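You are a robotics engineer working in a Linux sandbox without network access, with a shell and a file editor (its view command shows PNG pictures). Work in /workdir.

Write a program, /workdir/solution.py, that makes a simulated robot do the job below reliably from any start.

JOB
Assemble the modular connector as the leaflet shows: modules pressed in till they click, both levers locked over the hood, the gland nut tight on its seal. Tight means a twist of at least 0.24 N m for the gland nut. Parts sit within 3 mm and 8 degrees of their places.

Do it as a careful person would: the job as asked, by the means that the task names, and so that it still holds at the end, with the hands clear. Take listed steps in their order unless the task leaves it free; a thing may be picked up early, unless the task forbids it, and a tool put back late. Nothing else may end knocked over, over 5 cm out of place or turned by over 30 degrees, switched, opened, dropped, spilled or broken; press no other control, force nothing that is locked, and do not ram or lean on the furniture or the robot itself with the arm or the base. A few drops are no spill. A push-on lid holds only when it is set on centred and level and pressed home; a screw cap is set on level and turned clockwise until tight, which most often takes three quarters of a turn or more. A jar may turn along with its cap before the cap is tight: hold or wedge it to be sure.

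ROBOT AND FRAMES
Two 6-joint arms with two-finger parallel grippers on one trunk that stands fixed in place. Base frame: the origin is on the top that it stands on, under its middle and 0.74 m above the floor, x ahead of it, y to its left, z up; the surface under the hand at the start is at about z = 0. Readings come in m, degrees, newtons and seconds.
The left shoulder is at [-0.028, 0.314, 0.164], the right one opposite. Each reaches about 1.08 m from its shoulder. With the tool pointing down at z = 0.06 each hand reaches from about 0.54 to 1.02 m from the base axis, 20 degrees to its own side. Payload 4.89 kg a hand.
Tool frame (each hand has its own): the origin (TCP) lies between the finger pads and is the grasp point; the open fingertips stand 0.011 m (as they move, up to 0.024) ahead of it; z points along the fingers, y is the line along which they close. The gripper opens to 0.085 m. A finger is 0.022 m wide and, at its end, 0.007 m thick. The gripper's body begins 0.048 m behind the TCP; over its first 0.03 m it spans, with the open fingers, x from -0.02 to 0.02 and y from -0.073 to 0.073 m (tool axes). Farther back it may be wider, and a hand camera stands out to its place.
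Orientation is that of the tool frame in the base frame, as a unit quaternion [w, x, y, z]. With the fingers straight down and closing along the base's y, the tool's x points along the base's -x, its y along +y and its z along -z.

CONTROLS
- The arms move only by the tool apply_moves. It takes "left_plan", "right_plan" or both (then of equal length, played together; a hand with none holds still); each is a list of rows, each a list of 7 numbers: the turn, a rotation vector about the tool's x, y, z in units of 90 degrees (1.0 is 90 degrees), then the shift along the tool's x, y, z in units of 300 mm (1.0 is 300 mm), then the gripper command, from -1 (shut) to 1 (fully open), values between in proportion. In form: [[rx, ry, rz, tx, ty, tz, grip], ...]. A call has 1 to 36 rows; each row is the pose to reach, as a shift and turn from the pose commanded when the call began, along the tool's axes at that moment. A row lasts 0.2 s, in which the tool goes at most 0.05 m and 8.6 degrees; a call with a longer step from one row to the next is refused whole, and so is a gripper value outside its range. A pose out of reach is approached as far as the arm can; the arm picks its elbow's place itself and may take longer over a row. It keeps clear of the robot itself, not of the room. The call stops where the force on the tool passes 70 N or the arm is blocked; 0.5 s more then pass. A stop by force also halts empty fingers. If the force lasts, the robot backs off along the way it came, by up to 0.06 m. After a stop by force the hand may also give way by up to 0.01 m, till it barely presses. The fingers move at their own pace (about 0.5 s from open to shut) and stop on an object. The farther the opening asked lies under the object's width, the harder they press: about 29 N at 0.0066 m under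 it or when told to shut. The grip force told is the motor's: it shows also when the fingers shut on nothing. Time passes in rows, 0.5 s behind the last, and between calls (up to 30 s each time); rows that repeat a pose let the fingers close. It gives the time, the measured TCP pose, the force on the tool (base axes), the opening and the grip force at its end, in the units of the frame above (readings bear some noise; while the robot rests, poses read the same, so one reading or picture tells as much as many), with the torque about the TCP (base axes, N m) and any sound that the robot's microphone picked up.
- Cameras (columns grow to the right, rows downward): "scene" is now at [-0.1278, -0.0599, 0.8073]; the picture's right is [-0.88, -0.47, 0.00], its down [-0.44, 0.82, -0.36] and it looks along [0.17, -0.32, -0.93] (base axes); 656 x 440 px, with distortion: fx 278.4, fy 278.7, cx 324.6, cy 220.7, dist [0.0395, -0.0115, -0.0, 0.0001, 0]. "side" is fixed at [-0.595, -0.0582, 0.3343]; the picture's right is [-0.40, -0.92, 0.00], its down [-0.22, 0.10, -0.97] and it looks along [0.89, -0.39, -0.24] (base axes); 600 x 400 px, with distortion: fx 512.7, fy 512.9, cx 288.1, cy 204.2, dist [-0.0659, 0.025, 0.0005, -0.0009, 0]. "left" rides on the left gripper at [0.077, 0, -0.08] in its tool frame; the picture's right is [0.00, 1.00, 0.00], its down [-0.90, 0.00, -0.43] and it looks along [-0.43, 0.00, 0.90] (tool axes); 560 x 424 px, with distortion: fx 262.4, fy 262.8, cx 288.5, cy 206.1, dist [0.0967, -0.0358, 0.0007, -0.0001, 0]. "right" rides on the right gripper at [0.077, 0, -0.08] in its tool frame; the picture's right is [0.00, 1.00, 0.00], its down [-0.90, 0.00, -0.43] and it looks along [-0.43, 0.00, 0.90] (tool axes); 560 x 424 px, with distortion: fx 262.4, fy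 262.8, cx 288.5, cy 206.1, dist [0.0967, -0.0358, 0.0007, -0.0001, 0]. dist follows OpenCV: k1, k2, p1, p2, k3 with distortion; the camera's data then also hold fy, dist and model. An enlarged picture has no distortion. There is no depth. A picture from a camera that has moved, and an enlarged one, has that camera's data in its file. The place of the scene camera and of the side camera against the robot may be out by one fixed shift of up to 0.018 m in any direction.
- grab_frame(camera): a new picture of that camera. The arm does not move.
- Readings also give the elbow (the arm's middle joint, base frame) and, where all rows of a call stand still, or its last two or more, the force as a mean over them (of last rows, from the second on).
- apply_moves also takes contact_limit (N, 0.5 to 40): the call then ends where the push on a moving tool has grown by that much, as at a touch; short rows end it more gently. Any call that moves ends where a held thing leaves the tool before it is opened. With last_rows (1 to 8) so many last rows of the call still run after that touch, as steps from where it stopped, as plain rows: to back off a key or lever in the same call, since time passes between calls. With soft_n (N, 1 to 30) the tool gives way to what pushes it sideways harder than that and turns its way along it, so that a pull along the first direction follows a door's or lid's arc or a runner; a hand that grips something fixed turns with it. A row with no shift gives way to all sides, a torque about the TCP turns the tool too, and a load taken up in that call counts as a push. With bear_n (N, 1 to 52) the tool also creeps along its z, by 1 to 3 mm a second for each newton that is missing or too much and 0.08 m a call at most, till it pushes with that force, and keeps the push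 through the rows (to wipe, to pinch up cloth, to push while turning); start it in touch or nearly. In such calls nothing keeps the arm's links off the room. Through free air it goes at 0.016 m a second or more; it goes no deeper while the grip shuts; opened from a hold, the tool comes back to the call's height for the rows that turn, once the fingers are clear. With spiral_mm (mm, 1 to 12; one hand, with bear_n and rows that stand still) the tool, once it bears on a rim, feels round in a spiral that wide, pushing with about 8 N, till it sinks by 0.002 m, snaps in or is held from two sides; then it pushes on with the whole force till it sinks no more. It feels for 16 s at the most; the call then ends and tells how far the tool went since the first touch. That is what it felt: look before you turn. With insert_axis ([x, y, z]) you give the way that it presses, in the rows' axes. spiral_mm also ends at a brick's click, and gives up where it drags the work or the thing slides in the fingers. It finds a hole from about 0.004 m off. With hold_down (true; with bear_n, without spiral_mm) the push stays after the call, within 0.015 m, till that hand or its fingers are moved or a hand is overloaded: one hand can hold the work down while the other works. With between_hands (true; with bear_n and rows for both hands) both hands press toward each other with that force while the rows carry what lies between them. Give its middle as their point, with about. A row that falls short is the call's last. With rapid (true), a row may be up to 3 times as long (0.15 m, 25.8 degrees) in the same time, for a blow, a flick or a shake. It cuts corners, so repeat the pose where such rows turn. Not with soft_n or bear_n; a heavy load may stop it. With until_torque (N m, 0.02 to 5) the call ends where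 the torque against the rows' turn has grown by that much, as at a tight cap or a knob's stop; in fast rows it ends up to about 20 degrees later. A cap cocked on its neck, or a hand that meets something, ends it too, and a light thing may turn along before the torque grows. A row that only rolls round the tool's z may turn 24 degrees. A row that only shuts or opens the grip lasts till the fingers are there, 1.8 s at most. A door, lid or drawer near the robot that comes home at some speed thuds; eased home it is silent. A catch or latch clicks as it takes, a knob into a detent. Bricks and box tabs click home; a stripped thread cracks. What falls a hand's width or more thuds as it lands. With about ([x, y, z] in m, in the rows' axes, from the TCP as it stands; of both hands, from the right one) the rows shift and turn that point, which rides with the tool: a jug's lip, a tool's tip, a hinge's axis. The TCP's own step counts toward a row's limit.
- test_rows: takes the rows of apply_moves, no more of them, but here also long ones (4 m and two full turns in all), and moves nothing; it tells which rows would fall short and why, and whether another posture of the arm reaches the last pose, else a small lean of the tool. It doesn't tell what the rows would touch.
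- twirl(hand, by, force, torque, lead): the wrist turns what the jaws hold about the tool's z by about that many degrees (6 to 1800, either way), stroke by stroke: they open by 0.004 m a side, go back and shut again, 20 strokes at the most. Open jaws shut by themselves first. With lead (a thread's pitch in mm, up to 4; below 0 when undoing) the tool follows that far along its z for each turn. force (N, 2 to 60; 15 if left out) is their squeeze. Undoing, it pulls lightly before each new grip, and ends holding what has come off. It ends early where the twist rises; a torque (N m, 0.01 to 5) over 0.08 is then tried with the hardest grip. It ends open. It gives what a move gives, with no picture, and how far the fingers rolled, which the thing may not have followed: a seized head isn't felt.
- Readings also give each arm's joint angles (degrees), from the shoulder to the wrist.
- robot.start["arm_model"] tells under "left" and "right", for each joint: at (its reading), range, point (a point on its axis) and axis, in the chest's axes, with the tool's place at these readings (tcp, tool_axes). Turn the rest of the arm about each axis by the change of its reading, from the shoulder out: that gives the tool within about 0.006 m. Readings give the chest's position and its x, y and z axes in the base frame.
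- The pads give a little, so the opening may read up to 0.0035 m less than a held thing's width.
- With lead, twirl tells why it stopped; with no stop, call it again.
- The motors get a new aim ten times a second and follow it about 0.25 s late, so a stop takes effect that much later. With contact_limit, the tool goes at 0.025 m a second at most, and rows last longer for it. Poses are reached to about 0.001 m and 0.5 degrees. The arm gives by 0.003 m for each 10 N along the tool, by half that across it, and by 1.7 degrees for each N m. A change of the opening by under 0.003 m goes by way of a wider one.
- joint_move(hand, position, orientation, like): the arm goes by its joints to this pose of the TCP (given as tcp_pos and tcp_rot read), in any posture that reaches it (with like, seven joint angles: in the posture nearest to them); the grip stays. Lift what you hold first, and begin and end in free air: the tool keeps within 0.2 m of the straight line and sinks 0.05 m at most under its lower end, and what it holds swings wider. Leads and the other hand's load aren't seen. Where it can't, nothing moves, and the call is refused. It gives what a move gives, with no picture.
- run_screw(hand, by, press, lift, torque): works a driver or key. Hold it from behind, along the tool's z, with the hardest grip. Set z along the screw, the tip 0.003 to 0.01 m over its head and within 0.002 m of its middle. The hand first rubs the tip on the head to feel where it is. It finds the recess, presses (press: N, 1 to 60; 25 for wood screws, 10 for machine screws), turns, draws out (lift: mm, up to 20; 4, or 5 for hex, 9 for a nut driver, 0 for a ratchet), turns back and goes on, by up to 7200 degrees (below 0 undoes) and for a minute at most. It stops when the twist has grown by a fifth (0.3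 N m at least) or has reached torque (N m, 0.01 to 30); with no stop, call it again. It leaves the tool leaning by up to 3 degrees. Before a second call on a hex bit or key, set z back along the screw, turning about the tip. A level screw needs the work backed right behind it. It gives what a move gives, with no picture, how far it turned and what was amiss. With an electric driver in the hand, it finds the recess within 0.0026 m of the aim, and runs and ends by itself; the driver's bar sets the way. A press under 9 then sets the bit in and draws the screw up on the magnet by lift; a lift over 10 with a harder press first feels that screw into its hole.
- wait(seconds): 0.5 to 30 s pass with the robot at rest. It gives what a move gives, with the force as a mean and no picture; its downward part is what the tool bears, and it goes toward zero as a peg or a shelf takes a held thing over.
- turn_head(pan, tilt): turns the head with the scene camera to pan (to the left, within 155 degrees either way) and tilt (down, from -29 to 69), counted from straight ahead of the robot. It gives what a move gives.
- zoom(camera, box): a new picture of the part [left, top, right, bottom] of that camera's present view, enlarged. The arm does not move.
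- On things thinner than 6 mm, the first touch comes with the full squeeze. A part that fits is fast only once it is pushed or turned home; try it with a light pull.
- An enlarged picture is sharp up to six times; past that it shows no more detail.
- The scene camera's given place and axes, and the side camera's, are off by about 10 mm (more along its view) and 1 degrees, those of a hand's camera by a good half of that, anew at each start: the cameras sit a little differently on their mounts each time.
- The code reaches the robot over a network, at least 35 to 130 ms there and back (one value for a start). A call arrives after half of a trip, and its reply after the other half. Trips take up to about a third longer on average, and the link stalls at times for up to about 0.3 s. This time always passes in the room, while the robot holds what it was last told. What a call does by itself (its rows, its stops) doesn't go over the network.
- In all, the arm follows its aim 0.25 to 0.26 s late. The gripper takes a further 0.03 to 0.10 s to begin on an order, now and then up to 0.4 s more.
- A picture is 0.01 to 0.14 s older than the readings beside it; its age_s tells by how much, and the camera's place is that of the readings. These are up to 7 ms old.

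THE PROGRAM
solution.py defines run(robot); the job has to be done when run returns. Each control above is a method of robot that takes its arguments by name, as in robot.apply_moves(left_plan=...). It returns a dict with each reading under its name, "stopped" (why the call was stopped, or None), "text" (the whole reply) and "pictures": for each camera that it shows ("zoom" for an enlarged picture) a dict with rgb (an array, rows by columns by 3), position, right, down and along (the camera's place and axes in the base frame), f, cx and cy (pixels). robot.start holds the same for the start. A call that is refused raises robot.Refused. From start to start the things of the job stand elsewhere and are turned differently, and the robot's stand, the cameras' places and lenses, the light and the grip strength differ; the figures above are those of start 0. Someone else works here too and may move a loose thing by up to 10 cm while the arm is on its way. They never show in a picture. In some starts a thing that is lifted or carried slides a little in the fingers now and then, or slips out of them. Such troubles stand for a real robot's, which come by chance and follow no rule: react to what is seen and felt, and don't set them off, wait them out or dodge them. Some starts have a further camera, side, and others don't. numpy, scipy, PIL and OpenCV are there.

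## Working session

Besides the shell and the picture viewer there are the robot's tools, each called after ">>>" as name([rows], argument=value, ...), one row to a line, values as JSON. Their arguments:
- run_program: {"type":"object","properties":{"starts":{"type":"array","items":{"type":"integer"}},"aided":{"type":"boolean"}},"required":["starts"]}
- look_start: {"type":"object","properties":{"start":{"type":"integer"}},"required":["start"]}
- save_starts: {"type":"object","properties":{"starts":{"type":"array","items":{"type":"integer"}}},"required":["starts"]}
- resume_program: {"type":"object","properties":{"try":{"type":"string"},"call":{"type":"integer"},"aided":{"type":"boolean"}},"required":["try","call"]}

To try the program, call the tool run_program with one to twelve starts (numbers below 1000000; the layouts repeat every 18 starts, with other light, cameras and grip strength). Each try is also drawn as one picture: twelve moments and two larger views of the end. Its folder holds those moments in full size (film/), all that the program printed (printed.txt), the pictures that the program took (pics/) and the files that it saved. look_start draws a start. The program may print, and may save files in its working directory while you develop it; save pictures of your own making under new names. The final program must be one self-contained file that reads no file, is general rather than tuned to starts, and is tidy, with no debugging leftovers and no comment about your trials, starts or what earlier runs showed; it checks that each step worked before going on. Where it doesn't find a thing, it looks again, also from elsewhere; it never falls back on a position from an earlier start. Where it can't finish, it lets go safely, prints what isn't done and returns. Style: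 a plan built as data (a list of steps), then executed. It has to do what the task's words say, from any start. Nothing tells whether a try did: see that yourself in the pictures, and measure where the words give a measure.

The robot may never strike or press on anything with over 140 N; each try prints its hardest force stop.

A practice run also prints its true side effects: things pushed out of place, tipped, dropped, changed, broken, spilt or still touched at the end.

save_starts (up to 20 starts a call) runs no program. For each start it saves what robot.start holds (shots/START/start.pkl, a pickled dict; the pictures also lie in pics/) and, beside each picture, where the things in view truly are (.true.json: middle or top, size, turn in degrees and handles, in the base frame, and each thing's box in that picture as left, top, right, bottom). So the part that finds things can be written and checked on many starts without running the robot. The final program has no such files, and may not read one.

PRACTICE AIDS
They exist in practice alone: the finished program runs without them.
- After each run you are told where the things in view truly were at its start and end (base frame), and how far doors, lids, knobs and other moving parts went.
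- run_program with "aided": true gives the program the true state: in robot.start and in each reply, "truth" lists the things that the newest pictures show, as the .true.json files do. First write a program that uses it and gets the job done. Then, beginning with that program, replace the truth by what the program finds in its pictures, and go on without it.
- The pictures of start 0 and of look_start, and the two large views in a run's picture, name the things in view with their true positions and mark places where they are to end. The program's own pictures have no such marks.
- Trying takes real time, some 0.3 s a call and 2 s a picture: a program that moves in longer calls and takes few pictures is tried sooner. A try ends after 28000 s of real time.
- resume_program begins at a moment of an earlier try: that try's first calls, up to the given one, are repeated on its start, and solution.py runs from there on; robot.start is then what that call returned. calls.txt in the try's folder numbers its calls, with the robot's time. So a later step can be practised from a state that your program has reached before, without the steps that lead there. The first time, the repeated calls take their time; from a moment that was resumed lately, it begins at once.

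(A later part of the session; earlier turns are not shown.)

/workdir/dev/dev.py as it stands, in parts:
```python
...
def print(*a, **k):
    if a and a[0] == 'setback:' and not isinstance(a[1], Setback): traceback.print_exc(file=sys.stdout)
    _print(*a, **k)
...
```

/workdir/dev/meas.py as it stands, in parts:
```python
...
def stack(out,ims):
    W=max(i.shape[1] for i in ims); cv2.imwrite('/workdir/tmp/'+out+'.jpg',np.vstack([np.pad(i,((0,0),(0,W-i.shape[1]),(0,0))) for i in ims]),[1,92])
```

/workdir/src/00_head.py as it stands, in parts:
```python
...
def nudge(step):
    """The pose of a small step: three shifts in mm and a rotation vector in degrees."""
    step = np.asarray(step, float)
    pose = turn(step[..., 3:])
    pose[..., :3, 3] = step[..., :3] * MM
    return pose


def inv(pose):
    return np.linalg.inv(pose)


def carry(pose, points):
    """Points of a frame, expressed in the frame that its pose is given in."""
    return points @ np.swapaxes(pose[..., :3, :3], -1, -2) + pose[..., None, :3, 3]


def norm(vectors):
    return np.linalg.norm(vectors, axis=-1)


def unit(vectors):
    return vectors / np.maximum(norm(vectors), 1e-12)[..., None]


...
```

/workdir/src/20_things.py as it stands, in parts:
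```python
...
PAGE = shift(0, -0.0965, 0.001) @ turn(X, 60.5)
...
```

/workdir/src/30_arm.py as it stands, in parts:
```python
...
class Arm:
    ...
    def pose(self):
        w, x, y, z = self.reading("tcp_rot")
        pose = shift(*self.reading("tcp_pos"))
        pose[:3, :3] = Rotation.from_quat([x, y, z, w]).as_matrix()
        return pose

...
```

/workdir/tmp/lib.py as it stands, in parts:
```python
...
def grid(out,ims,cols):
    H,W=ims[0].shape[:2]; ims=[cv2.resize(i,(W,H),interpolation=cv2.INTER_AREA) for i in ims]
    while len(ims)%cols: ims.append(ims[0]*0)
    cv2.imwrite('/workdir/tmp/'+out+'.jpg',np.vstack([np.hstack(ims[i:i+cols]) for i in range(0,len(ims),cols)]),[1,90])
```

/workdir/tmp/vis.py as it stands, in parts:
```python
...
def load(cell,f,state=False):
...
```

>>> run_program(starts=[224,225,226,227,228,229,230,231,232,233,237,239])

```text
start 224: the program ran to its end; ended at 709 s after 296 calls; force stops 0; side effects: none; picture: runs/035_start224/film.png
truly, at the start (base frame, m): connector housing middle [0.183, 0.045, 0.024], turned 99.0 degrees; connector hood middle [0.034, 0.1, 0.037], turned -18.0 degrees; gland seal middle [0.105, 0.183, 0.011], turned 37.0 degrees; grey power module middle [0.353, -0.053, 0.021], turned -133.0 degrees; orange signal module middle [0.366, -0.164, 0.021], turned 56.0 degrees; green data module middle [0.252, -0.287, 0.021], turned 89.0 degrees; blue air module middle [0.336, 0.003, 0.021], turned 167.0 degrees; gland nut middle [0.38, 0.243, 0.011], turned -173.0 degrees
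truly, at the end (base frame, m): connector housing middle [0.183, 0.045, 0.024], turned 99.0 degrees; connector hood middle [0.183, 0.045, 0.077], turned -82.0 degrees; gland seal middle [0.183, 0.045, 0.111], turned -3.0 degrees; grey power module middle [0.187, 0.018, 0.045], turned 99.0 degrees; orange signal module middle [0.184, 0.036, 0.045], turned -81.0 degrees; green data module middle [0.182, 0.054, 0.045], turned 99.0 degrees; blue air module middle [0.179, 0.072, 0.045], turned 99.0 degrees; gland nut middle [0.183, 0.045, 0.114], turned -109.0 degrees
truly, parts that move: right locking lever turns from 0 (shut) to 50 (open) degrees: 50 at the start, -0 to 50 on the way, 0 at the end; left locking lever turns from 0 (shut) to 50 (open) degrees: 50 at the start, -0 to 50 on the way, 0 at the end
done: hands clear
hood slipped; real 572 cpu 50 MB 283;

start 225: the program ran to its end; ended at 1158 s after 387 calls; force stops 0; side effects: none; picture: runs/035_start225/film.png
truly, at the start (base frame, m): connector housing middle [0.231, -0.313, 0.024], turned -36.0 degrees; connector hood middle [0.389, -0.468, 0.037], turned 25.0 degrees; gland seal middle [0.301, -0.428, 0.011], turned -150.0 degrees; grey power module middle [-0.045, -0.281, 0.021], turned 36.0 degrees; orange signal module middle [0.114, -0.111, 0.021], turned 1.0 degrees; green data module middle [-0.053, -0.355, 0.007], turned -51.0 degrees; blue air module middle [0.116, 0.007, 0.021], turned -31.0 degrees; gland nut middle [0.157, -0.523, 0.011], turned -15.0 degrees; leaflet middle [0.355, -0.117, 0.133], turned -43.0 degrees; right locking lever middle [0.279, -0.348, 0.026], turned to 50.0 degrees (shut 0.0, open 50.0)
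truly, at the end (base frame, m): connector housing middle [0.231, -0.313, 0.024], turned -36.0 degrees; connector hood middle [0.23, -0.313, 0.077], turned -36.0 degrees; gland seal middle [0.23, -0.313, 0.111], turned 28.0 degrees; grey power module middle [0.209, -0.297, 0.045], turned 144.0 degrees; orange signal module middle [0.223, -0.308, 0.045], turned -36.0 degrees; green data module middle [0.238, -0.318, 0.045], turned 144.0 degrees; blue air module middle [0.252, -0.329, 0.045], turned -36.0 degrees; gland nut middle [0.23, -0.313, 0.114], turned -151.0 degrees
truly, parts that move: right locking lever turns from 0 (shut) to 50 (open) degrees: 50 at the start, 0 to 50 on the way, 0 at the end; left locking lever turns from 0 (shut) to 50 (open) degrees: 50 at the start, -0 to 50 on the way, 0 at the end
done: hands clear
right arm was held up: the fingers did not close squarely on the nut; real 800 cpu 100 MB 290;

start 226: the simulator could not run this start; take another

start 227: the program ran to its end; ended at 1036 s after 379 calls; force stops 0; side effects: none; picture: runs/035_start227/film.png
truly, at the start (base frame, m): connector housing middle [0.205, 0.29, 0.024], turned -135.0 degrees; connector hood middle [0.123, 0.089, 0.037], turned -134.0 degrees; gland seal middle [0.354, 0.309, 0.011], turned 5.0 degrees; grey power module middle [0.345, 0.61, 0.021], turned -92.0 degrees; orange signal module middle [0.437, 0.421, 0.007], turned -47.0 degrees; green data module middle [0.069, 0.297, 0.007], turned -115.0 degrees; blue air module middle [0.231, 0.446, 0.021], turned 3.0 degrees; gland nut middle [0.247, 0.196, 0.011], turned 136.0 degrees; leaflet middle [0.414, 0.038, 0.133], turned -140.0 degrees; right locking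 lever middle [0.163, 0.248, 0.026], turned to 50.0 degrees (shut 0.0, open 50.0); left locking lever middle [0.247, 0.332, 0.026], turned to 50.0 degrees (shut 0.0, open 50.0)
truly, at the end (base frame, m): connector housing middle [0.205, 0.29, 0.024], turned -135.0 degrees; connector hood middle [0.205, 0.29, 0.077], turned -136.0 degrees; gland seal middle [0.205, 0.29, 0.111], turned -173.0 degrees; grey power module middle [0.224, 0.309, 0.045], turned -135.0 degrees; orange signal module middle [0.211, 0.296, 0.045], turned -135.0 degrees; green data module middle [0.199, 0.284, 0.045], turned 44.0 degrees; blue air module middle [0.186, 0.271, 0.045], turned -135.0 degrees; gland nut middle [0.205, 0.29, 0.114], turned 20.0 degrees
truly, parts that move: right locking lever turns from 0 (shut) to 50 (open) degrees: 50 at the start, -0 to 50 on the way, 0 at the end; left locking lever turns from 0 (shut) to 50 (open) degrees: 50 at the start, -0 to 50 on the way, 0 at the end
done: hands clear
grey slipped; real 716 cpu 55 MB 270;

start 228: the program ran to its end; ended at 667 s after 280 calls; force stops 0; side effects: none; picture: runs/035_start228/film.png
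truly, at the start (base frame, m): connector housing middle [0.159, 0.055, 0.024], turned 93.0 degrees; connector hood middle [0.024, 0.23, 0.037], turned -82.0 degrees; gland seal middle [0.283, 0.169, 0.011], turned -109.0 degrees; grey power module middle [0.07, -0.092, 0.021], turned 45.0 degrees; orange signal module middle [0.267, -0.165, 0.007], turned -166.0 degrees; green data module middle [0.366, -0.025, 0.021], turned -33.0 degrees; blue air module middle [0.179, -0.131, 0.029], turned 116.0 degrees; gland nut middle [0.27, -0.009, 0.011], turned 17.0 degrees
truly, at the end (base frame, m): connector housing middle [0.159, 0.055, 0.024], turned 93.0 degrees; connector hood middle [0.159, 0.055, 0.077], turned 92.0 degrees; gland seal middle [0.159, 0.055, 0.111], turned 78.0 degrees; grey power module middle [0.16, 0.028, 0.045], turned -87.0 degrees; orange signal module middle [0.159, 0.046, 0.045], turned -87.0 degrees; green data module middle [0.158, 0.064, 0.045], turned -87.0 degrees; blue air module middle [0.158, 0.082, 0.045], turned -87.0 degrees; gland nut middle [0.159, 0.055, 0.114], turned 5.0 degrees
truly, parts that move: right locking lever turns from 0 (shut) to 50 (open) degrees: 50 at the start, -0 to 50 on the way, 0 at the end; left locking lever turns from 0 (shut) to 50 (open) degrees: 50 at the start, -0 to 50 on the way, 0 at the end
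done: hands clear
right arm was held up: the fingers did not close squarely on the orange; real 513 cpu 40 MB 323;

start 229: the program ran to its end; ended at 926 s after 345 calls; force stops 0; side effects: none; picture: runs/035_start229/film.png
truly, at the start (base frame, m): connector housing middle [0.215, 0.271, 0.024], turned -147.0 degrees; connector hood middle [-0.001, 0.264, 0.037], turned -40.0 degrees; gland seal middle [0.185, 0.087, 0.011], turned 125.0 degrees; grey power module middle [0.36, 0.312, 0.021], turned 33.0 degrees; orange signal module middle [0.441, 0.422, 0.007], turned 69.0 degrees; green data module middle [0.316, 0.496, 0.021], turned -88.0 degrees; blue air module middle [0.346, 0.589, 0.021], turned 27.0 degrees; gland nut middle [0.082, 0.116, 0.011], turned -108.0 degrees; leaflet middle [0.389, 0.069, 0.133], turned -135.0 degrees; left locking lever middle [0.265, 0.304, 0.026], turned to 50.0 degrees (shut 0.0, open 50.0); right locking lever middle [0.166, 0.238, 0.026], turned to 50.0 degrees (shut 0.0, open 50.0)
truly, at the end (base frame, m): connector housing middle [0.215, 0.271, 0.024], turned -147.0 degrees; connector hood middle [0.215, 0.271, 0.077], turned -147.0 degrees; gland seal middle [0.215, 0.271, 0.111], turned 114.0 degrees; grey power module middle [0.238, 0.286, 0.045], turned 33.0 degrees; orange signal module middle [0.223, 0.276, 0.045], turned 34.0 degrees; green data module middle [0.208, 0.266, 0.045], turned -146.0 degrees; blue air module middle [0.193, 0.256, 0.045], turned 34.0 degrees; gland nut middle [0.215, 0.271, 0.114], turned 5.0 degrees
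truly, parts that move: left locking lever turns from 0 (shut) to 50 (open) degrees: 50 at the start, -0 to 50 on the way, 0 at the end; right locking lever turns from 0 (shut) to 50 (open) degrees: 50 at the start, -0 to 50 on the way, 0 at the end
done: hands clear
real 665 cpu 44 MB 257;

start 230: the program ran to its end; ended at 700 s after 307 calls; force stops 0; side effects: none; picture: runs/035_start230/film.png
truly, at the start (base frame, m): connector housing middle [0.195, 0.192, 0.024], turned -90.0 degrees; connector hood middle [0.163, -0.12, 0.037], turned 122.0 degrees; gland seal middle [0.078, 0.155, 0.011], turned -123.0 degrees; grey power module middle [0.229, 0.426, 0.021], turned 145.0 degrees; orange signal module middle [0.275, 0.515, 0.021], turned 108.0 degrees; green data module middle [0.291, 0.209, 0.021], turned -13.0 degrees; blue air module middle [0.093, 0.272, 0.021], turned -6.0 degrees; gland nut middle [0.01, 0.093, 0.011], turned 28.0 degrees; leaflet middle [0.469, 0.321, 0.133], turned -77.0 degrees; right locking lever middle [0.195, 0.133, 0.026], turned to 50.0 degrees (shut 0.0, open 50.0); module board middle [0.17, 0.42, 0.009], turned -90.0 degrees; left locking lever middle [0.195, 0.252, 0.026], turned to 50.0 degrees (shut 0.0, open 50.0)
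truly, at the end (base frame, m): connector housing middle [0.195, 0.192, 0.024], turned -90.0 degrees; connector hood middle [0.195, 0.192, 0.077], turned 90.0 degrees; gland seal middle [0.195, 0.193, 0.111], turned 29.0 degrees; grey power module middle [0.195, 0.219, 0.045], turned 90.0 degrees; orange signal module middle [0.195, 0.201, 0.045], turned -90.0 degrees; green data module middle [0.195, 0.183, 0.045], turned 89.0 degrees; blue air module middle [0.195, 0.165, 0.045], turned -91.0 degrees; gland nut middle [0.195, 0.192, 0.114], turned -58.0 degrees
truly, parts that move: right locking lever turns from 0 (shut) to 50 (open) degrees: 50 at the start, -0 to 50 on the way, 0 at the end; left locking lever turns from 0 (shut) to 50 (open) degrees: 50 at the start, -0 to 50 on the way, 0 at the end
done: hands clear
real 548 cpu 29 MB 335;

start 231: the program ran to its end; ended at 779 s after 323 calls; force stops 0; side effects: none; picture: runs/035_start231/film.png
truly, at the start (base frame, m): connector housing middle [0.114, 0.188, 0.024], turned 94.0 degrees; connector hood middle [0.249, 0.31, 0.037], turned -7.0 degrees; gland seal middle [0.237, 0.219, 0.011], turned 78.0 degrees; grey power module middle [0.253, 0.145, 0.021], turned -83.0 degrees; orange signal module middle [0.19, -0.154, 0.021], turned -179.0 degrees; green data module middle [-0.014, 0.117, 0.021], turned 122.0 degrees; blue air module middle [0.283, 0.086, 0.007], turned -11.0 degrees; gland nut middle [-0.057, 0.214, 0.011], turned 55.0 degrees; module board middle [0.258, -0.025, 0.009], turned 85.0 degrees; left locking lever middle [0.119, 0.129, 0.026], turned to 50.0 degrees (shut 0.0, open 50.0)
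truly, at the end (base frame, m): connector housing middle [0.114, 0.188, 0.024], turned 94.0 degrees; connector hood middle [0.114, 0.188, 0.077], turned -86.0 degrees; gland seal middle [0.115, 0.188, 0.111], turned -97.0 degrees; grey power module middle [0.116, 0.162, 0.045], turned -86.0 degrees; orange signal module middle [0.115, 0.179, 0.045], turned 94.0 degrees; green data module middle [0.114, 0.197, 0.045], turned 94.0 degrees; blue air module middle [0.112, 0.215, 0.045], turned 94.0 degrees; gland nut middle [0.114, 0.188, 0.114], turned 66.0 degrees
truly, parts that move: left locking lever turns from 0 (shut) to 50 (open) degrees: 50 at the start, -0 to 50 on the way, 0 at the end; right locking lever turns from 0 (shut) to 50 (open) degrees: 50 at the start, -0 to 50 on the way, 0 at the end
done: hands clear
green slipped; right arm was held up: the fingers did not close squarely on the nut; real 577 cpu 43 MB 291;

start 232: the program ran to its end; ended at 942 s after 330 calls; force stops 0; side effects: none; picture: runs/035_start232/film.png
truly, at the start (base frame, m): connector housing middle [0.101, 0.204, 0.024], turned -133.0 degrees; connector hood middle [0.268, 0.195, 0.037], turned -125.0 degrees; gland seal middle [0.084, -0.007, 0.011], turned -5.0 degrees; grey power module middle [0.161, 0.534, 0.021], turned -68.0 degrees; orange signal module middle [0.334, 0.325, 0.021], turned 43.0 degrees; green data module middle [0.195, 0.296, 0.021], turned -144.0 degrees; blue air module middle [0.373, 0.38, 0.021], turned -125.0 degrees; gland nut middle [-0.024, 0.286, 0.011], turned 9.0 degrees; leaflet middle [0.364, 0.034, 0.133], turned -128.0 degrees
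truly, at the end (base frame, m): connector housing middle [0.101, 0.204, 0.024], turned -133.0 degrees; connector hood middle [0.101, 0.204, 0.077], turned 47.0 degrees; gland seal middle [0.101, 0.204, 0.111], turned -55.0 degrees; grey power module middle [0.12, 0.224, 0.045], turned 47.0 degrees; orange signal module middle [0.107, 0.21, 0.045], turned -132.0 degrees; green data module middle [0.095, 0.197, 0.045], turned -132.0 degrees; blue air module middle [0.083, 0.184, 0.045], turned -133.0 degrees; gland nut middle [0.101, 0.204, 0.114], turned -161.0 degrees
truly, parts that move: left locking lever turns from 0 (shut) to 50 (open) degrees: 50 at the start, -0 to 50 on the way, 0 at the end; right locking lever turns from 0 (shut) to 50 (open) degrees: 50 at the start, -0 to 50 on the way, 0 at the end
done: hands clear
real 660 cpu 49 MB 340;

start 233: the program ran to its end; ended at 712 s after 282 calls; force stops 0; side effects: none; picture: runs/035_start233/film.png
truly, at the start (base frame, m): connector housing middle [0.164, 0.055, 0.024], turned 97.0 degrees; connector hood middle [0.252, 0.278, 0.037], turned -85.0 degrees; gland seal middle [0.131, 0.291, 0.011], turned 40.0 degrees; grey power module middle [0.343, -0.103, 0.021], turned 72.0 degrees; orange signal module middle [0.316, -0.055, 0.021], turned 131.0 degrees; green data module middle [0.313, 0.151, 0.021], turned 115.0 degrees; blue air module middle [0.274, -0.209, 0.021], turned 88.0 degrees; gland nut middle [0.002, 0.144, 0.011], turned -73.0 degrees
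truly, at the end (base frame, m): connector housing middle [0.164, 0.055, 0.024], turned 97.0 degrees; connector hood middle [0.164, 0.055, 0.077], turned -83.0 degrees; gland seal middle [0.164, 0.055, 0.111], turned 62.0 degrees; grey power module middle [0.167, 0.028, 0.045], turned -83.0 degrees; orange signal module middle [0.165, 0.046, 0.045], turned -83.0 degrees; green data module middle [0.163, 0.064, 0.045], turned -83.0 degrees; blue air module middle [0.16, 0.082, 0.045], turned 97.0 degrees; gland nut middle [0.164, 0.055, 0.114], turned 10.0 degrees
truly, parts that move: right locking lever turns from 0 (shut) to 50 (open) degrees: 50 at the start, -0 to 50 on the way, 0 at the end; left locking lever turns from 0 (shut) to 50 (open) degrees: 50 at the start, -0 to 50 on the way, 0 at the end
done: hands clear
seal slipped; left arm was held up: the fingers did not close squarely on the nut; real 552 cpu 51 MB 348;

start 237: the program ran to its end; ended at 806 s after 318 calls; force stops 0; side effects: none; picture: runs/035_start237/film.png
truly, at the start (base frame, m): connector housing middle [0.204, 0.308, 0.024], turned -133.0 degrees; connector hood middle [0.059, 0.15, 0.037], turned -47.0 degrees; gland seal middle [0.018, 0.243, 0.011], turned -83.0 degrees; grey power module middle [0.541, 0.496, 0.021], turned 8.0 degrees; orange signal module middle [0.519, 0.371, 0.021], turned -78.0 degrees; green data module middle [0.246, 0.168, 0.021], turned 31.0 degrees; blue air module middle [0.345, 0.285, 0.021], turned -19.0 degrees; gland nut middle [0.188, 0.042, 0.011], turned -93.0 degrees; leaflet middle [0.433, 0.062, 0.133], turned -134.0 degrees; module board middle [0.346, 0.46, 0.009], turned -135.0 degrees
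truly, at the end (base frame, m): connector housing middle [0.204, 0.307, 0.024], turned -133.0 degrees; connector hood middle [0.204, 0.307, 0.077], turned 46.0 degrees; gland seal middle [0.204, 0.307, 0.111], turned -176.0 degrees; grey power module middle [0.222, 0.327, 0.045], turned 47.0 degrees; orange signal module middle [0.21, 0.314, 0.045], turned -133.0 degrees; green data module middle [0.197, 0.301, 0.045], turned -133.0 degrees; blue air module middle [0.185, 0.287, 0.045], turned -133.0 degrees; gland nut middle [0.204, 0.307, 0.114], turned -131.0 degrees
truly, parts that move: left locking lever turns from 0 (shut) to 50 (open) degrees: 50 at the start, 0 to 50 on the way, 0 at the end; right locking lever turns from 0 (shut) to 50 (open) degrees: 50 at the start, -0 to 50 on the way, 0 at the end
done: hands clear
real 590 cpu 33 MB 266;

start 239: the program ran to its end; ended at 898 s after 356 calls; force stops 0; side effects: none; picture: runs/035_start239/film.png
truly, at the start (base frame, m): connector housing middle [0.215, 0.264, 0.024], turned -132.0 degrees; connector hood middle [0.117, 0.121, 0.037], turned 28.0 degrees; gland seal middle [0.211, 0.097, 0.011], turned -38.0 degrees; grey power module middle [0.537, 0.464, 0.021], turned 13.0 degrees; orange signal module middle [0.362, 0.594, 0.007], turned 0.0 degrees; green data module middle [0.339, 0.33, 0.021], turned -142.0 degrees; blue air module middle [0.485, 0.582, 0.021], turned 26.0 degrees; gland nut middle [0.039, 0.282, 0.011], turned -79.0 degrees; leaflet middle [0.472, 0.163, 0.133], turned -131.0 degrees; module board middle [0.313, 0.476, 0.009], turned -145.0 degrees; left locking lever middle [0.255, 0.308, 0.026], turned to 50.0 degrees (shut 0.0, open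 50.0); right locking lever middle [0.176, 0.219, 0.026], turned to 50.0 degrees (shut 0.0, open 50.0)
truly, at the end (base frame, m): connector housing middle [0.215, 0.264, 0.024], turned -132.0 degrees; connector hood middle [0.216, 0.264, 0.077], turned 48.0 degrees; gland seal middle [0.215, 0.264, 0.111], turned -39.0 degrees; grey power module middle [0.233, 0.284, 0.045], turned -132.0 degrees; orange signal module middle [0.221, 0.271, 0.045], turned -132.0 degrees; green data module middle [0.209, 0.257, 0.045], turned -132.0 degrees; blue air module middle [0.197, 0.244, 0.045], turned 48.0 degrees; gland nut middle [0.216, 0.264, 0.114], turned 109.0 degrees
truly, parts that move: left locking lever turns from 0 (shut) to 50 (open) degrees: 50 at the start, -0 to 50 on the way, 0 at the end; right locking lever turns from 0 (shut) to 50 (open) degrees: 50 at the start, -0 to 50 on the way, 0 at the end
done: hands clear
nut slipped; nut slipped; real 650 cpu 46 MB 294;
```

```bash
cd /workdir; for s in 225 228 231 233; do echo == $s; grep -n -B7 -A8 "did not close" runs/035_start$s/log.txt | cut -c1-190; done
```

```text
== 225
40-done: seal upright and within reach
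41-  inspect 140 nut [0.94] at [157.4 -523.8 11.3] tilt 0 yaw -13
42-  pick 143 nut right tilt 30 room 0.036 w 0.03 open 0.054
43-  confirm 145 nut [-1.2 0.2] 0.89 at [156.2 -523.6 11.3] tilt 0 yaw -13
44-   # 147 r {'contact_limit': 6} [0.164, -0.5307, 0.0278] F [0.6, 0.9, -0.1] M [0.01, 0.0, 0.04] w 0.0546 0.1  
45-   shut 148 0.0004 [ 0.2  0.1 -0.8]
46-  HELD 149 the fingers did not  w 0.0546 stance [-74.7 23.7 7.3 26.2 -15.0 152.0] [-74.8, -15.7, 0.0, 153.7, 111.9, 105.0, 151.9]
47:setback: the right arm was held up: the fingers did not close squarely on the nut
48-  inspect 161 nut [0.93] at [174.4 -607.6 11.3] tilt 0 yaw 40
49-  pick 161 nut right tilt 10 room 0.018 w 0.03 open 0.054
50-  confirm 163 nut [-0.0 -0.6] 0.80 at [174.4 -608.2 11.3] tilt 0 yaw 41
51-   # 165 r {'contact_limit': 6} [0.1775, -0.6113, 0.0265] F [0.2, 0.7, 0.3] M [-0.05, 0.02, 0.01] w 0.0544 0.0  
52-   shut 166 0.0305 [ 0.5 -0.6  0.2]
53-  load 171 nut True [-0.4 0.3 0.4] lean 0.0 at [-88.1 202.5 94.9] tilt 0 yaw 165
54-   # 173 r {'contact_limit': 3} [-0.0891, 0.1985, 0.0267] F [-0.1, 0.3, 0.4] M [0.0, 0.01, -0.01] w 0.0305 36.8 stopped in row 12 (right hand): the force on  
55-  inspect 181 nut [0.95] at [-90.5 194.9 11.3] tilt 0 yaw 45
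== 228
3-done: grey module upright and within reach
4-  inspect 41 orange module [1.0, 0.97] at [267.4 -164.7 7.3] tilt 90 yaw 14
5-  pick 41 orange module right tilt 50 room 0.026 w 0.03 open 0.054
6-  confirm 43 orange module [-0.5 -0.1] 0.93 at [266.9 -164.9 7.3] tilt 90 yaw 14
7-   # 45 r {'contact_limit': 6} [0.286, -0.1597, 0.0245] F [-0.6, -0.2, 0.0] M [-0.04, -0.03, -0.01] w 0.0542 0.0  
8-   shut 46 0.0002 [-0.9  0.2 -0.4]
9-  HELD 47 the fingers did not  w 0.0544 stance [21.6 49.0 1.6 49.8 5.9 4.9] [21.6, 23.5, 0.0, 115.8, 89.5, 84.1, 4.9]
10:setback: the right arm was held up: the fingers did not close squarely on the orange module
11-  inspect 62 orange module [0.94, 0.94] at [333.3 -238.5 7.3] tilt 90 yaw 21
12-  pick 62 orange module left tilt 40 room 0.04 w 0.03 open 0.054
13-  confirm 64 orange module [-0.5 -0.2] 0.98 at [332.8 -238.8 7.3] tilt 90 yaw 20
14-   # 66 l {'contact_limit': 6} [0.3542, -0.2304, 0.0266] F [-0.6, -0.1, -0.9] M [0.02, 0.01, -0.02] w 0.0544 0.0  
15-   shut 67 0.03 [-0.3  0.3  1.9]
16-  load 70 orange module True [-1.3 -0.0 0.2] lean 0.0 at [376.6 -203.6 105.1] tilt 0 yaw -15
17-   # 72 l {'contact_limit': 3} [0.3634, -0.1988, 0.0432] F [-0.7, -1.0, 1.4] M [0.01, 0.04, 0.0] w 0.03 32.5 stopped in row 12 (left hand): the force on t 
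18-  inspect 76 orange module [0.95] at [345.0 -194.3 21.0] tilt 0 yaw 164
== 231
123-done: seal in the gland
124-  inspect 231 nut [0.95] at [-57.6 214.2 11.3] tilt 0 yaw 56
125-  pick 231 nut right tilt 0 room 0.014 w 0.03 open 0.054
126-  confirm 233 nut [0.2 -0.2] 0.77 at [-57.5 214.0 11.3] tilt 0 yaw 55
127-   # 235 r {'contact_limit': 6} [-0.0571, 0.2142, 0.028] F [-0.4, 0.0, 0.8] M [-0.01, -0.03, 0.01] w 0.0541 0.0  
128-   shut 236 0.0002 [-0.6 -0.5 -0.3]
129-  HELD 237 the fingers did not  w 0.0541 stance [88.4 63.0 10.6 -0.2 0.3 -56.7] [88.4, 32.7, 0.0, 97.4, 130.2, 89.7, -56.7]
130:setback: the right arm was held up: the fingers did not close squarely on the nut
131-  inspect 249 nut [0.93] at [-53.6 133.1 11.3] tilt 0 yaw 13
132-  pick 249 nut left tilt 0 room 0.025 w 0.03 open 0.054
133-  confirm 251 nut [0.2 0.5] 0.84 at [-53.3 133.6 11.3] tilt 0 yaw 12
134-   # 253 l {'contact_limit': 6} [-0.054, 0.1329, 0.0273] F [0.3, 0.9, 0.7] M [-0.04, 0.02, 0.01] w 0.0544 0.1  
135-   shut 254 0.0303 [-0.4  0.5  0.1]
136-  load 258 nut True [0.5 -0.0 -1.0] lean 0.0 at [150.1 15.0 96.9] tilt 0 yaw 135
137-   # 260 l {'contact_limit': 3} [0.1499, 0.0153, 0.0274] F [0.5, -0.4, 0.0] M [0.0, -0.04, -0.02] w 0.0303 33.7 stopped in row 12 (left hand): the force on t 
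138-  inspect 267 nut [0.93] at [149.6 15.8 11.3] tilt 0 yaw 17
== 233
114-done: seal in the gland
115-  inspect 208 nut [0.94] at [2.5 143.7 11.3] tilt 0 yaw 48
116-  pick 208 nut left tilt 0 room 0.023 w 0.03 open 0.054
117-  confirm 210 nut [0.1 0.2] 0.73 at [2.6 143.9 11.3] tilt 0 yaw 48
118-   # 212 l {'contact_limit': 6} [0.0024, 0.1437, 0.0273] F [-0.2, 0.6, -0.3] M [-0.05, 0.0, 0.03] w 0.0541 0.1  
119-   shut 213 0.0002 [-0.4  0.4  0.3]
120-  HELD 214 the fingers did not  w 0.0543 stance [73.5 24.9 10.5 0.0 -0.1 -28.4] [73.5, -12.4, 0.0, 154.6, 142.0, 90.0, -28.5]
121:setback: the left arm was held up: the fingers did not close squarely on the nut
122-  inspect 226 nut [0.95] at [31.8 223.0 11.3] tilt 0 yaw 37
123-  pick 226 nut right tilt 0 room 0.021 w 0.03 open 0.054
124-  confirm 228 nut [-0.2 -0.1] 0.72 at [31.6 223.0 11.3] tilt 0 yaw 37
125-   # 230 r {'contact_limit': 6} [0.0312, 0.223, 0.0269] F [0.3, -1.1, -0.9] M [-0.01, 0.01, 0.04] w 0.054 0.1  
126-   shut 231 0.0303 [-0.2  0.5  1.3]
127-  load 234 nut True [0.4 -0.2 -0.8] lean 0.0 at [163.1 54.9 169.4] tilt 0 yaw 97
128-  confirm 235 hood [1.2 0.1] 0.72 at [163.7 54.8 77.1] tilt 0 yaw 98
129-   # 237 r {'contact_limit': 5} [0.1636, 0.0547, 0.1504] F [0.1, 0.3, 0.1] M [0.04, 0.02, -0.02] w 0.0303 29.8  
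```

```bash
cd /workdir; ls shots | tr '\n' ' '; ls runs | tail -15
```

```text
0 1 10 1001 11 12 14 15 16 17 18 19 2 20 23 27 29 3 30 31 33 36 37 4 49 5 6 67 7 8 9 034_start220
034_start221
034_start222
034_start223
035_start224
035_start225
035_start227
035_start228
035_start229
035_start230
035_start231
035_start232
035_start233
035_start237
035_start239
```

```bash
cd /workdir; for s in 224 225 227 228 229 230 231 232 233 237 239; do echo $s $(grep -c -i "click\|snap" runs/035_start$s/log.txt) $(grep "= fit_nut" runs/035_start$s/log.txt) $(grep "= push_home" runs/035_start$s/log.txt | sed 's/= push_home//' | tr -d '\n') $(grep "= lock_lever" runs/035_start$s/log.txt | sed 's/= lock_lever//'| tr -d '\n'); done; grep -i "click\|snap\|heard" runs/035_start229/log.txt | cut -c1-220
```

```text
224 8 = fit_nut [-40.0 300.0 1110.5 48.0] [-0.2] [-0.2] [-0.1] [-0.1] [-0.4] [5.8 0.3] [5.0 0.3]
225 8 = fit_nut [-20.0 320.0 1106.8 39.0] [0.0] [-0.1] [-0.2] [-0.3] [-0.2] [5.1 0.2] [5.8 -0.0]
227 8 = fit_nut [-220.0 110.0 1106.4 38.0] [-0.1] [-0.2] [-0.1] [-0.2] [-0.3] [5.8 0.1] [5.0 0.3]
228 8 = fit_nut [-40.0 290.0 1109.5 39.0] [-0.3] [-0.2] [-0.1] [0.0] [-0.4] [5.8 0.1] [5.3 0.0]
229 8 = fit_nut [-230.0 100.0 1110.2 43.0] [0.0] [0.0] [-0.1] [0.0] [-0.5] [5.3 -0.0] [4.4 0.2]
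230 8 = fit_nut [-230.0 100.0 1169.7 39.0] [-0.2] [0.2] [-0.2] [-0.2] [-0.2] [6.6 0.2] [5.2 8.9]
231 8 = fit_nut [-50.0 280.0 1110.8 44.0] [-0.2] [-0.1] [-0.1] [0.0] [-0.3] [5.2 25.7] [5.2 0.1]
232 8 = fit_nut [-280.0 50.0 1109.9 41.0] [-0.1] [0.1] [0.0] [-0.1] [-0.3] [6.1 21.1] [5.1 0.3]
233 8 = fit_nut [-40.0 290.0 1109.8 45.0] [-0.1] [-0.1] [-0.2] [-0.2] [-0.6] [5.3 -4.4] [4.4 -0.1]
237 8 = fit_nut [-130.0 110.0 1109.5 46.0] [0.1] [-0.1] [-0.4] [-0.1] [-0.2] [5.5 -0.3] [4.8 0.4]
239 8 = fit_nut [-240.0 90.0 1172.9 39.0] [-0.3] [-0.1] [-0.2] [-0.1] [-0.1] [5.3 -0.0] [4.4 0.4]
   # 159 r {'bear_n': 25} [0.2354, 0.2841, 0.076] F [-5.9, -9.5, 23.5] M [-0.33, 0.09, -0.04] w 0.0301 38.8  snap
done: grey module clicked into its slot
   # 181 r {'bear_n': 25} [0.2201, 0.2743, 0.0762] F [-5.9, -12.4, 27.0] M [-0.35, 0.12, -0.05] w 0.03 39.4  snap
done: orange module clicked into its slot
   # 202 r {'bear_n': 25} [0.2039, 0.2633, 0.0763] F [-2.3, -6.9, 23.6] M [-0.18, 0.02, 0.03] w 0.03 38.6  snap
done: green module clicked into its slot
   # 224 r {'bear_n': 25} [0.1906, 0.2545, 0.0759] F [-0.4, -8.2, 26.4] M [-0.32, -0.02, -0.01] w 0.0303 39.0  snap
done: blue module clicked into its slot
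```

```bash
cd /workdir; ls shots/1 shots/1/pics; cat tmp/lib.py | head -40; ls tmp/*.py | tr '\n' ' '; ls runs/035_start229 | head -20
```

```text
shots/1:
pics
start.pkl

shots/1/pics:
000_left.json
000_left.png
000_left.true.json
000_right.json
000_right.png
000_right.true.json
000_scene.json
000_scene.png
000_scene.true.json
000_side.json
000_side.png
000_side.true.json
import glob as _g, pickle, json, sys, os
for _f in sorted(_g.glob(os.environ.get('SRC','/workdir/src')+'/*.py')): exec(compile(open(_f).read(),_f,'exec'))
def rpose(r,h):
    qq=r[h+'_tcp_rot']; M=shift(*r[h+'_tcp_pos']); M[:3,:3]=Rotation.from_quat(list(qq[1:])+list(qq[:1])).as_matrix(); return M
START0=pickle.load(open('/workdir/shots/0/start.pkl','rb'))
CH={h:Chain(START0['arm_model'][h],START0['chest position']) for h in('left','right')}
def grid(out,ims,cols):
    H,W=ims[0].shape[:2]; ims=[cv2.resize(i,(W,H),interpolation=cv2.INTER_AREA) for i in ims]
    while len(ims)%cols: ims.append(ims[0]*0)
    cv2.imwrite('/workdir/tmp/'+out+'.jpg',np.vstack([np.hstack(ims[i:i+cols]) for i in range(0,len(ims),cols)]),[1,90])
tmp/c1.py tmp/c2.py tmp/c3.py tmp/c4.py tmp/c5.py tmp/cl.py tmp/clean_027.py tmp/col.py tmp/d1.py tmp/d2.py tmp/d3.py tmp/d4.py tmp/dz.py tmp/e.py tmp/e1.py tmp/e10.py tmp/e11.py tmp/e12.py tmp/e2.py tmp/e3.py tmp/e4.py tmp/e5.py tmp/e6.py tmp/e7.py tmp/e8.py tmp/e9.py tmp/ed.py tmp/f3.py tmp/fixpose.py tmp/fz.py tmp/fz2.py tmp/fz3.py tmp/fz4.py tmp/fz5.py tmp/h1.py tmp/h2.py tmp/h3.py tmp/hs.py tmp/kin0.py tmp/lay.py tmp/lf.py tmp/lib.py tmp/m1.py tmp/m2.py tmp/m3.py tmp/m4.py tmp/m5.py tmp/mock.py tmp/mont.py tmp/n1.py tmp/n2.py tmp/n3.py tmp/nn.py tmp/old55.py tmp/ov.py tmp/p1.py tmp/p2.py tmp/p3.py tmp/p4.py tmp/s1.py tmp/s2.py tmp/s3.py tmp/sg.py tmp/show.py tmp/sy.py tmp/tab.py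 tmp/tr.py tmp/tune.py tmp/v1.py tmp/v10.py tmp/v11.py tmp/v12.py tmp/v13.py tmp/v14.py tmp/v15.py tmp/v2.py tmp/v3.py tmp/v4.py tmp/v5.py tmp/v6.py tmp/v7.py tmp/v8.py tmp/v9.py tmp/vis.py 008_scene.pkl
008_scene.png
011_calibra_housing.pkl
011_calibra_housing.png
014_calibra_housing.pkl
014_calibra_housing.png
016_calibra_housing.pkl
016_calibra_housing.png
018_calibra_housing.pkl
018_calibra_housing.png
021_calibra_housing.pkl
021_calibra_housing.png
026_calibra_housing.pkl
026_calibra_housing.png
028_calibra_housing.pkl
028_calibra_housing.png
031_calibra_housing.pkl
031_calibra_housing.png
033_calibra_housing.pkl
033_calibra_housing.png
```

```bash
cd /workdir/tmp; cat > leaf_all.py <<'E'
from lib import *
ims=[]
runs=sorted(_g.glob('/workdir/runs/03[345]_start*'),key=lambda r:(int(r.split('start')[1])%18,r))
for r in runs:
    pk=sorted(_g.glob(r+'/[0-9]*.pkl'))
    if not pk: continue
    D=[pickle.load(open(p,'rb')) for p in pk]
    L=D[-1]['things']['leaflet'][0]
    if L is None: continue
    err={}
    for d in D: err[d['cam']]=d['error']
    W,H=280,203
    u,v=np.meshgrid(np.linspace(-.21,.21,W),np.linspace(.304,0,H))
    P=carry(L@PAGE,np.stack([u,v,0*u],-1).reshape(-1,3))
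    best=np.zeros((H,W)); out=np.zeros((H,W,3),np.uint8)
    n=(L@PAGE)[:3,2]
    for p,d in zip(pk,D):
        e=err[d['cam']]; pose=d['nominal']@(e if np.shape(e)==(4,4) else nudge(e))
        q=carry(inv(pose),P)
        if (q[:,2]<0.02).any(): continue
        x=(d['f']*q[:,0]/q[:,2]+d['cx']).reshape(H,W).astype('f'); y=(d['f']*q[:,1]/q[:,2]+d['cy']).reshape(H,W).astype('f')
        im=cv2.imread(p[:-4]+'.png'); ok=(x>0)&(y>0)&(x<im.shape[1]-1)&(y<im.shape[0]-1)
        s=unit(pose[:3,3]-P.mean(0))@n*ok.mean()**4*d['f']/norm(pose[:3,3]-P.mean(0))
        if s>best.max(): best[:]=s; out=cv2.remap(im,x,y,cv2.INTER_LINEAR)
    s=int(r.split('start')[1]); cv2.putText(out,'%d/%d'%(s,s%18),(200,14),0,.5,(0,0,255),2); ims.append(out)
grid('a',ims,6); print(len(ims))
E
python3 leaf_all.py
```

```text
Traceback (most recent call last):
  File "/workdir/tmp/leaf_all.py", line 3, in <module>
    runs=sorted(_g.glob('/workdir/runs/03[345]_start*'),key=lambda r:(int(r.split('start')[1])%18,r))
                ^^
NameError: name '_g' is not defined
```

View /workdir/tmp/a.jpg

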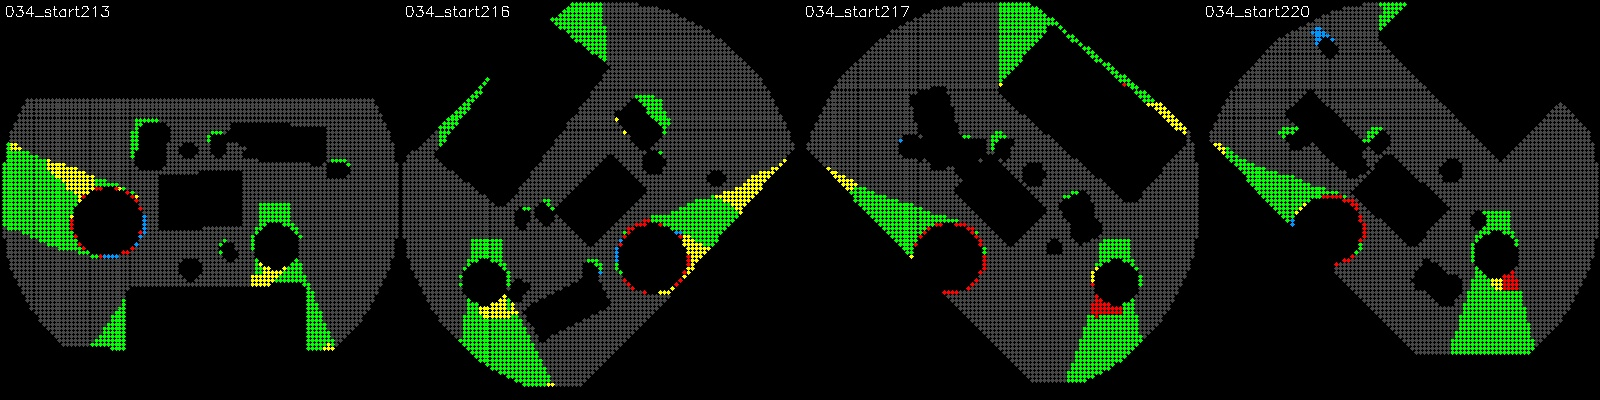

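```bash
cd /workdir/tmp; sed -i '1a import glob as _g' leaf_all.py; python3 leaf_all.py
```

```text
35
```

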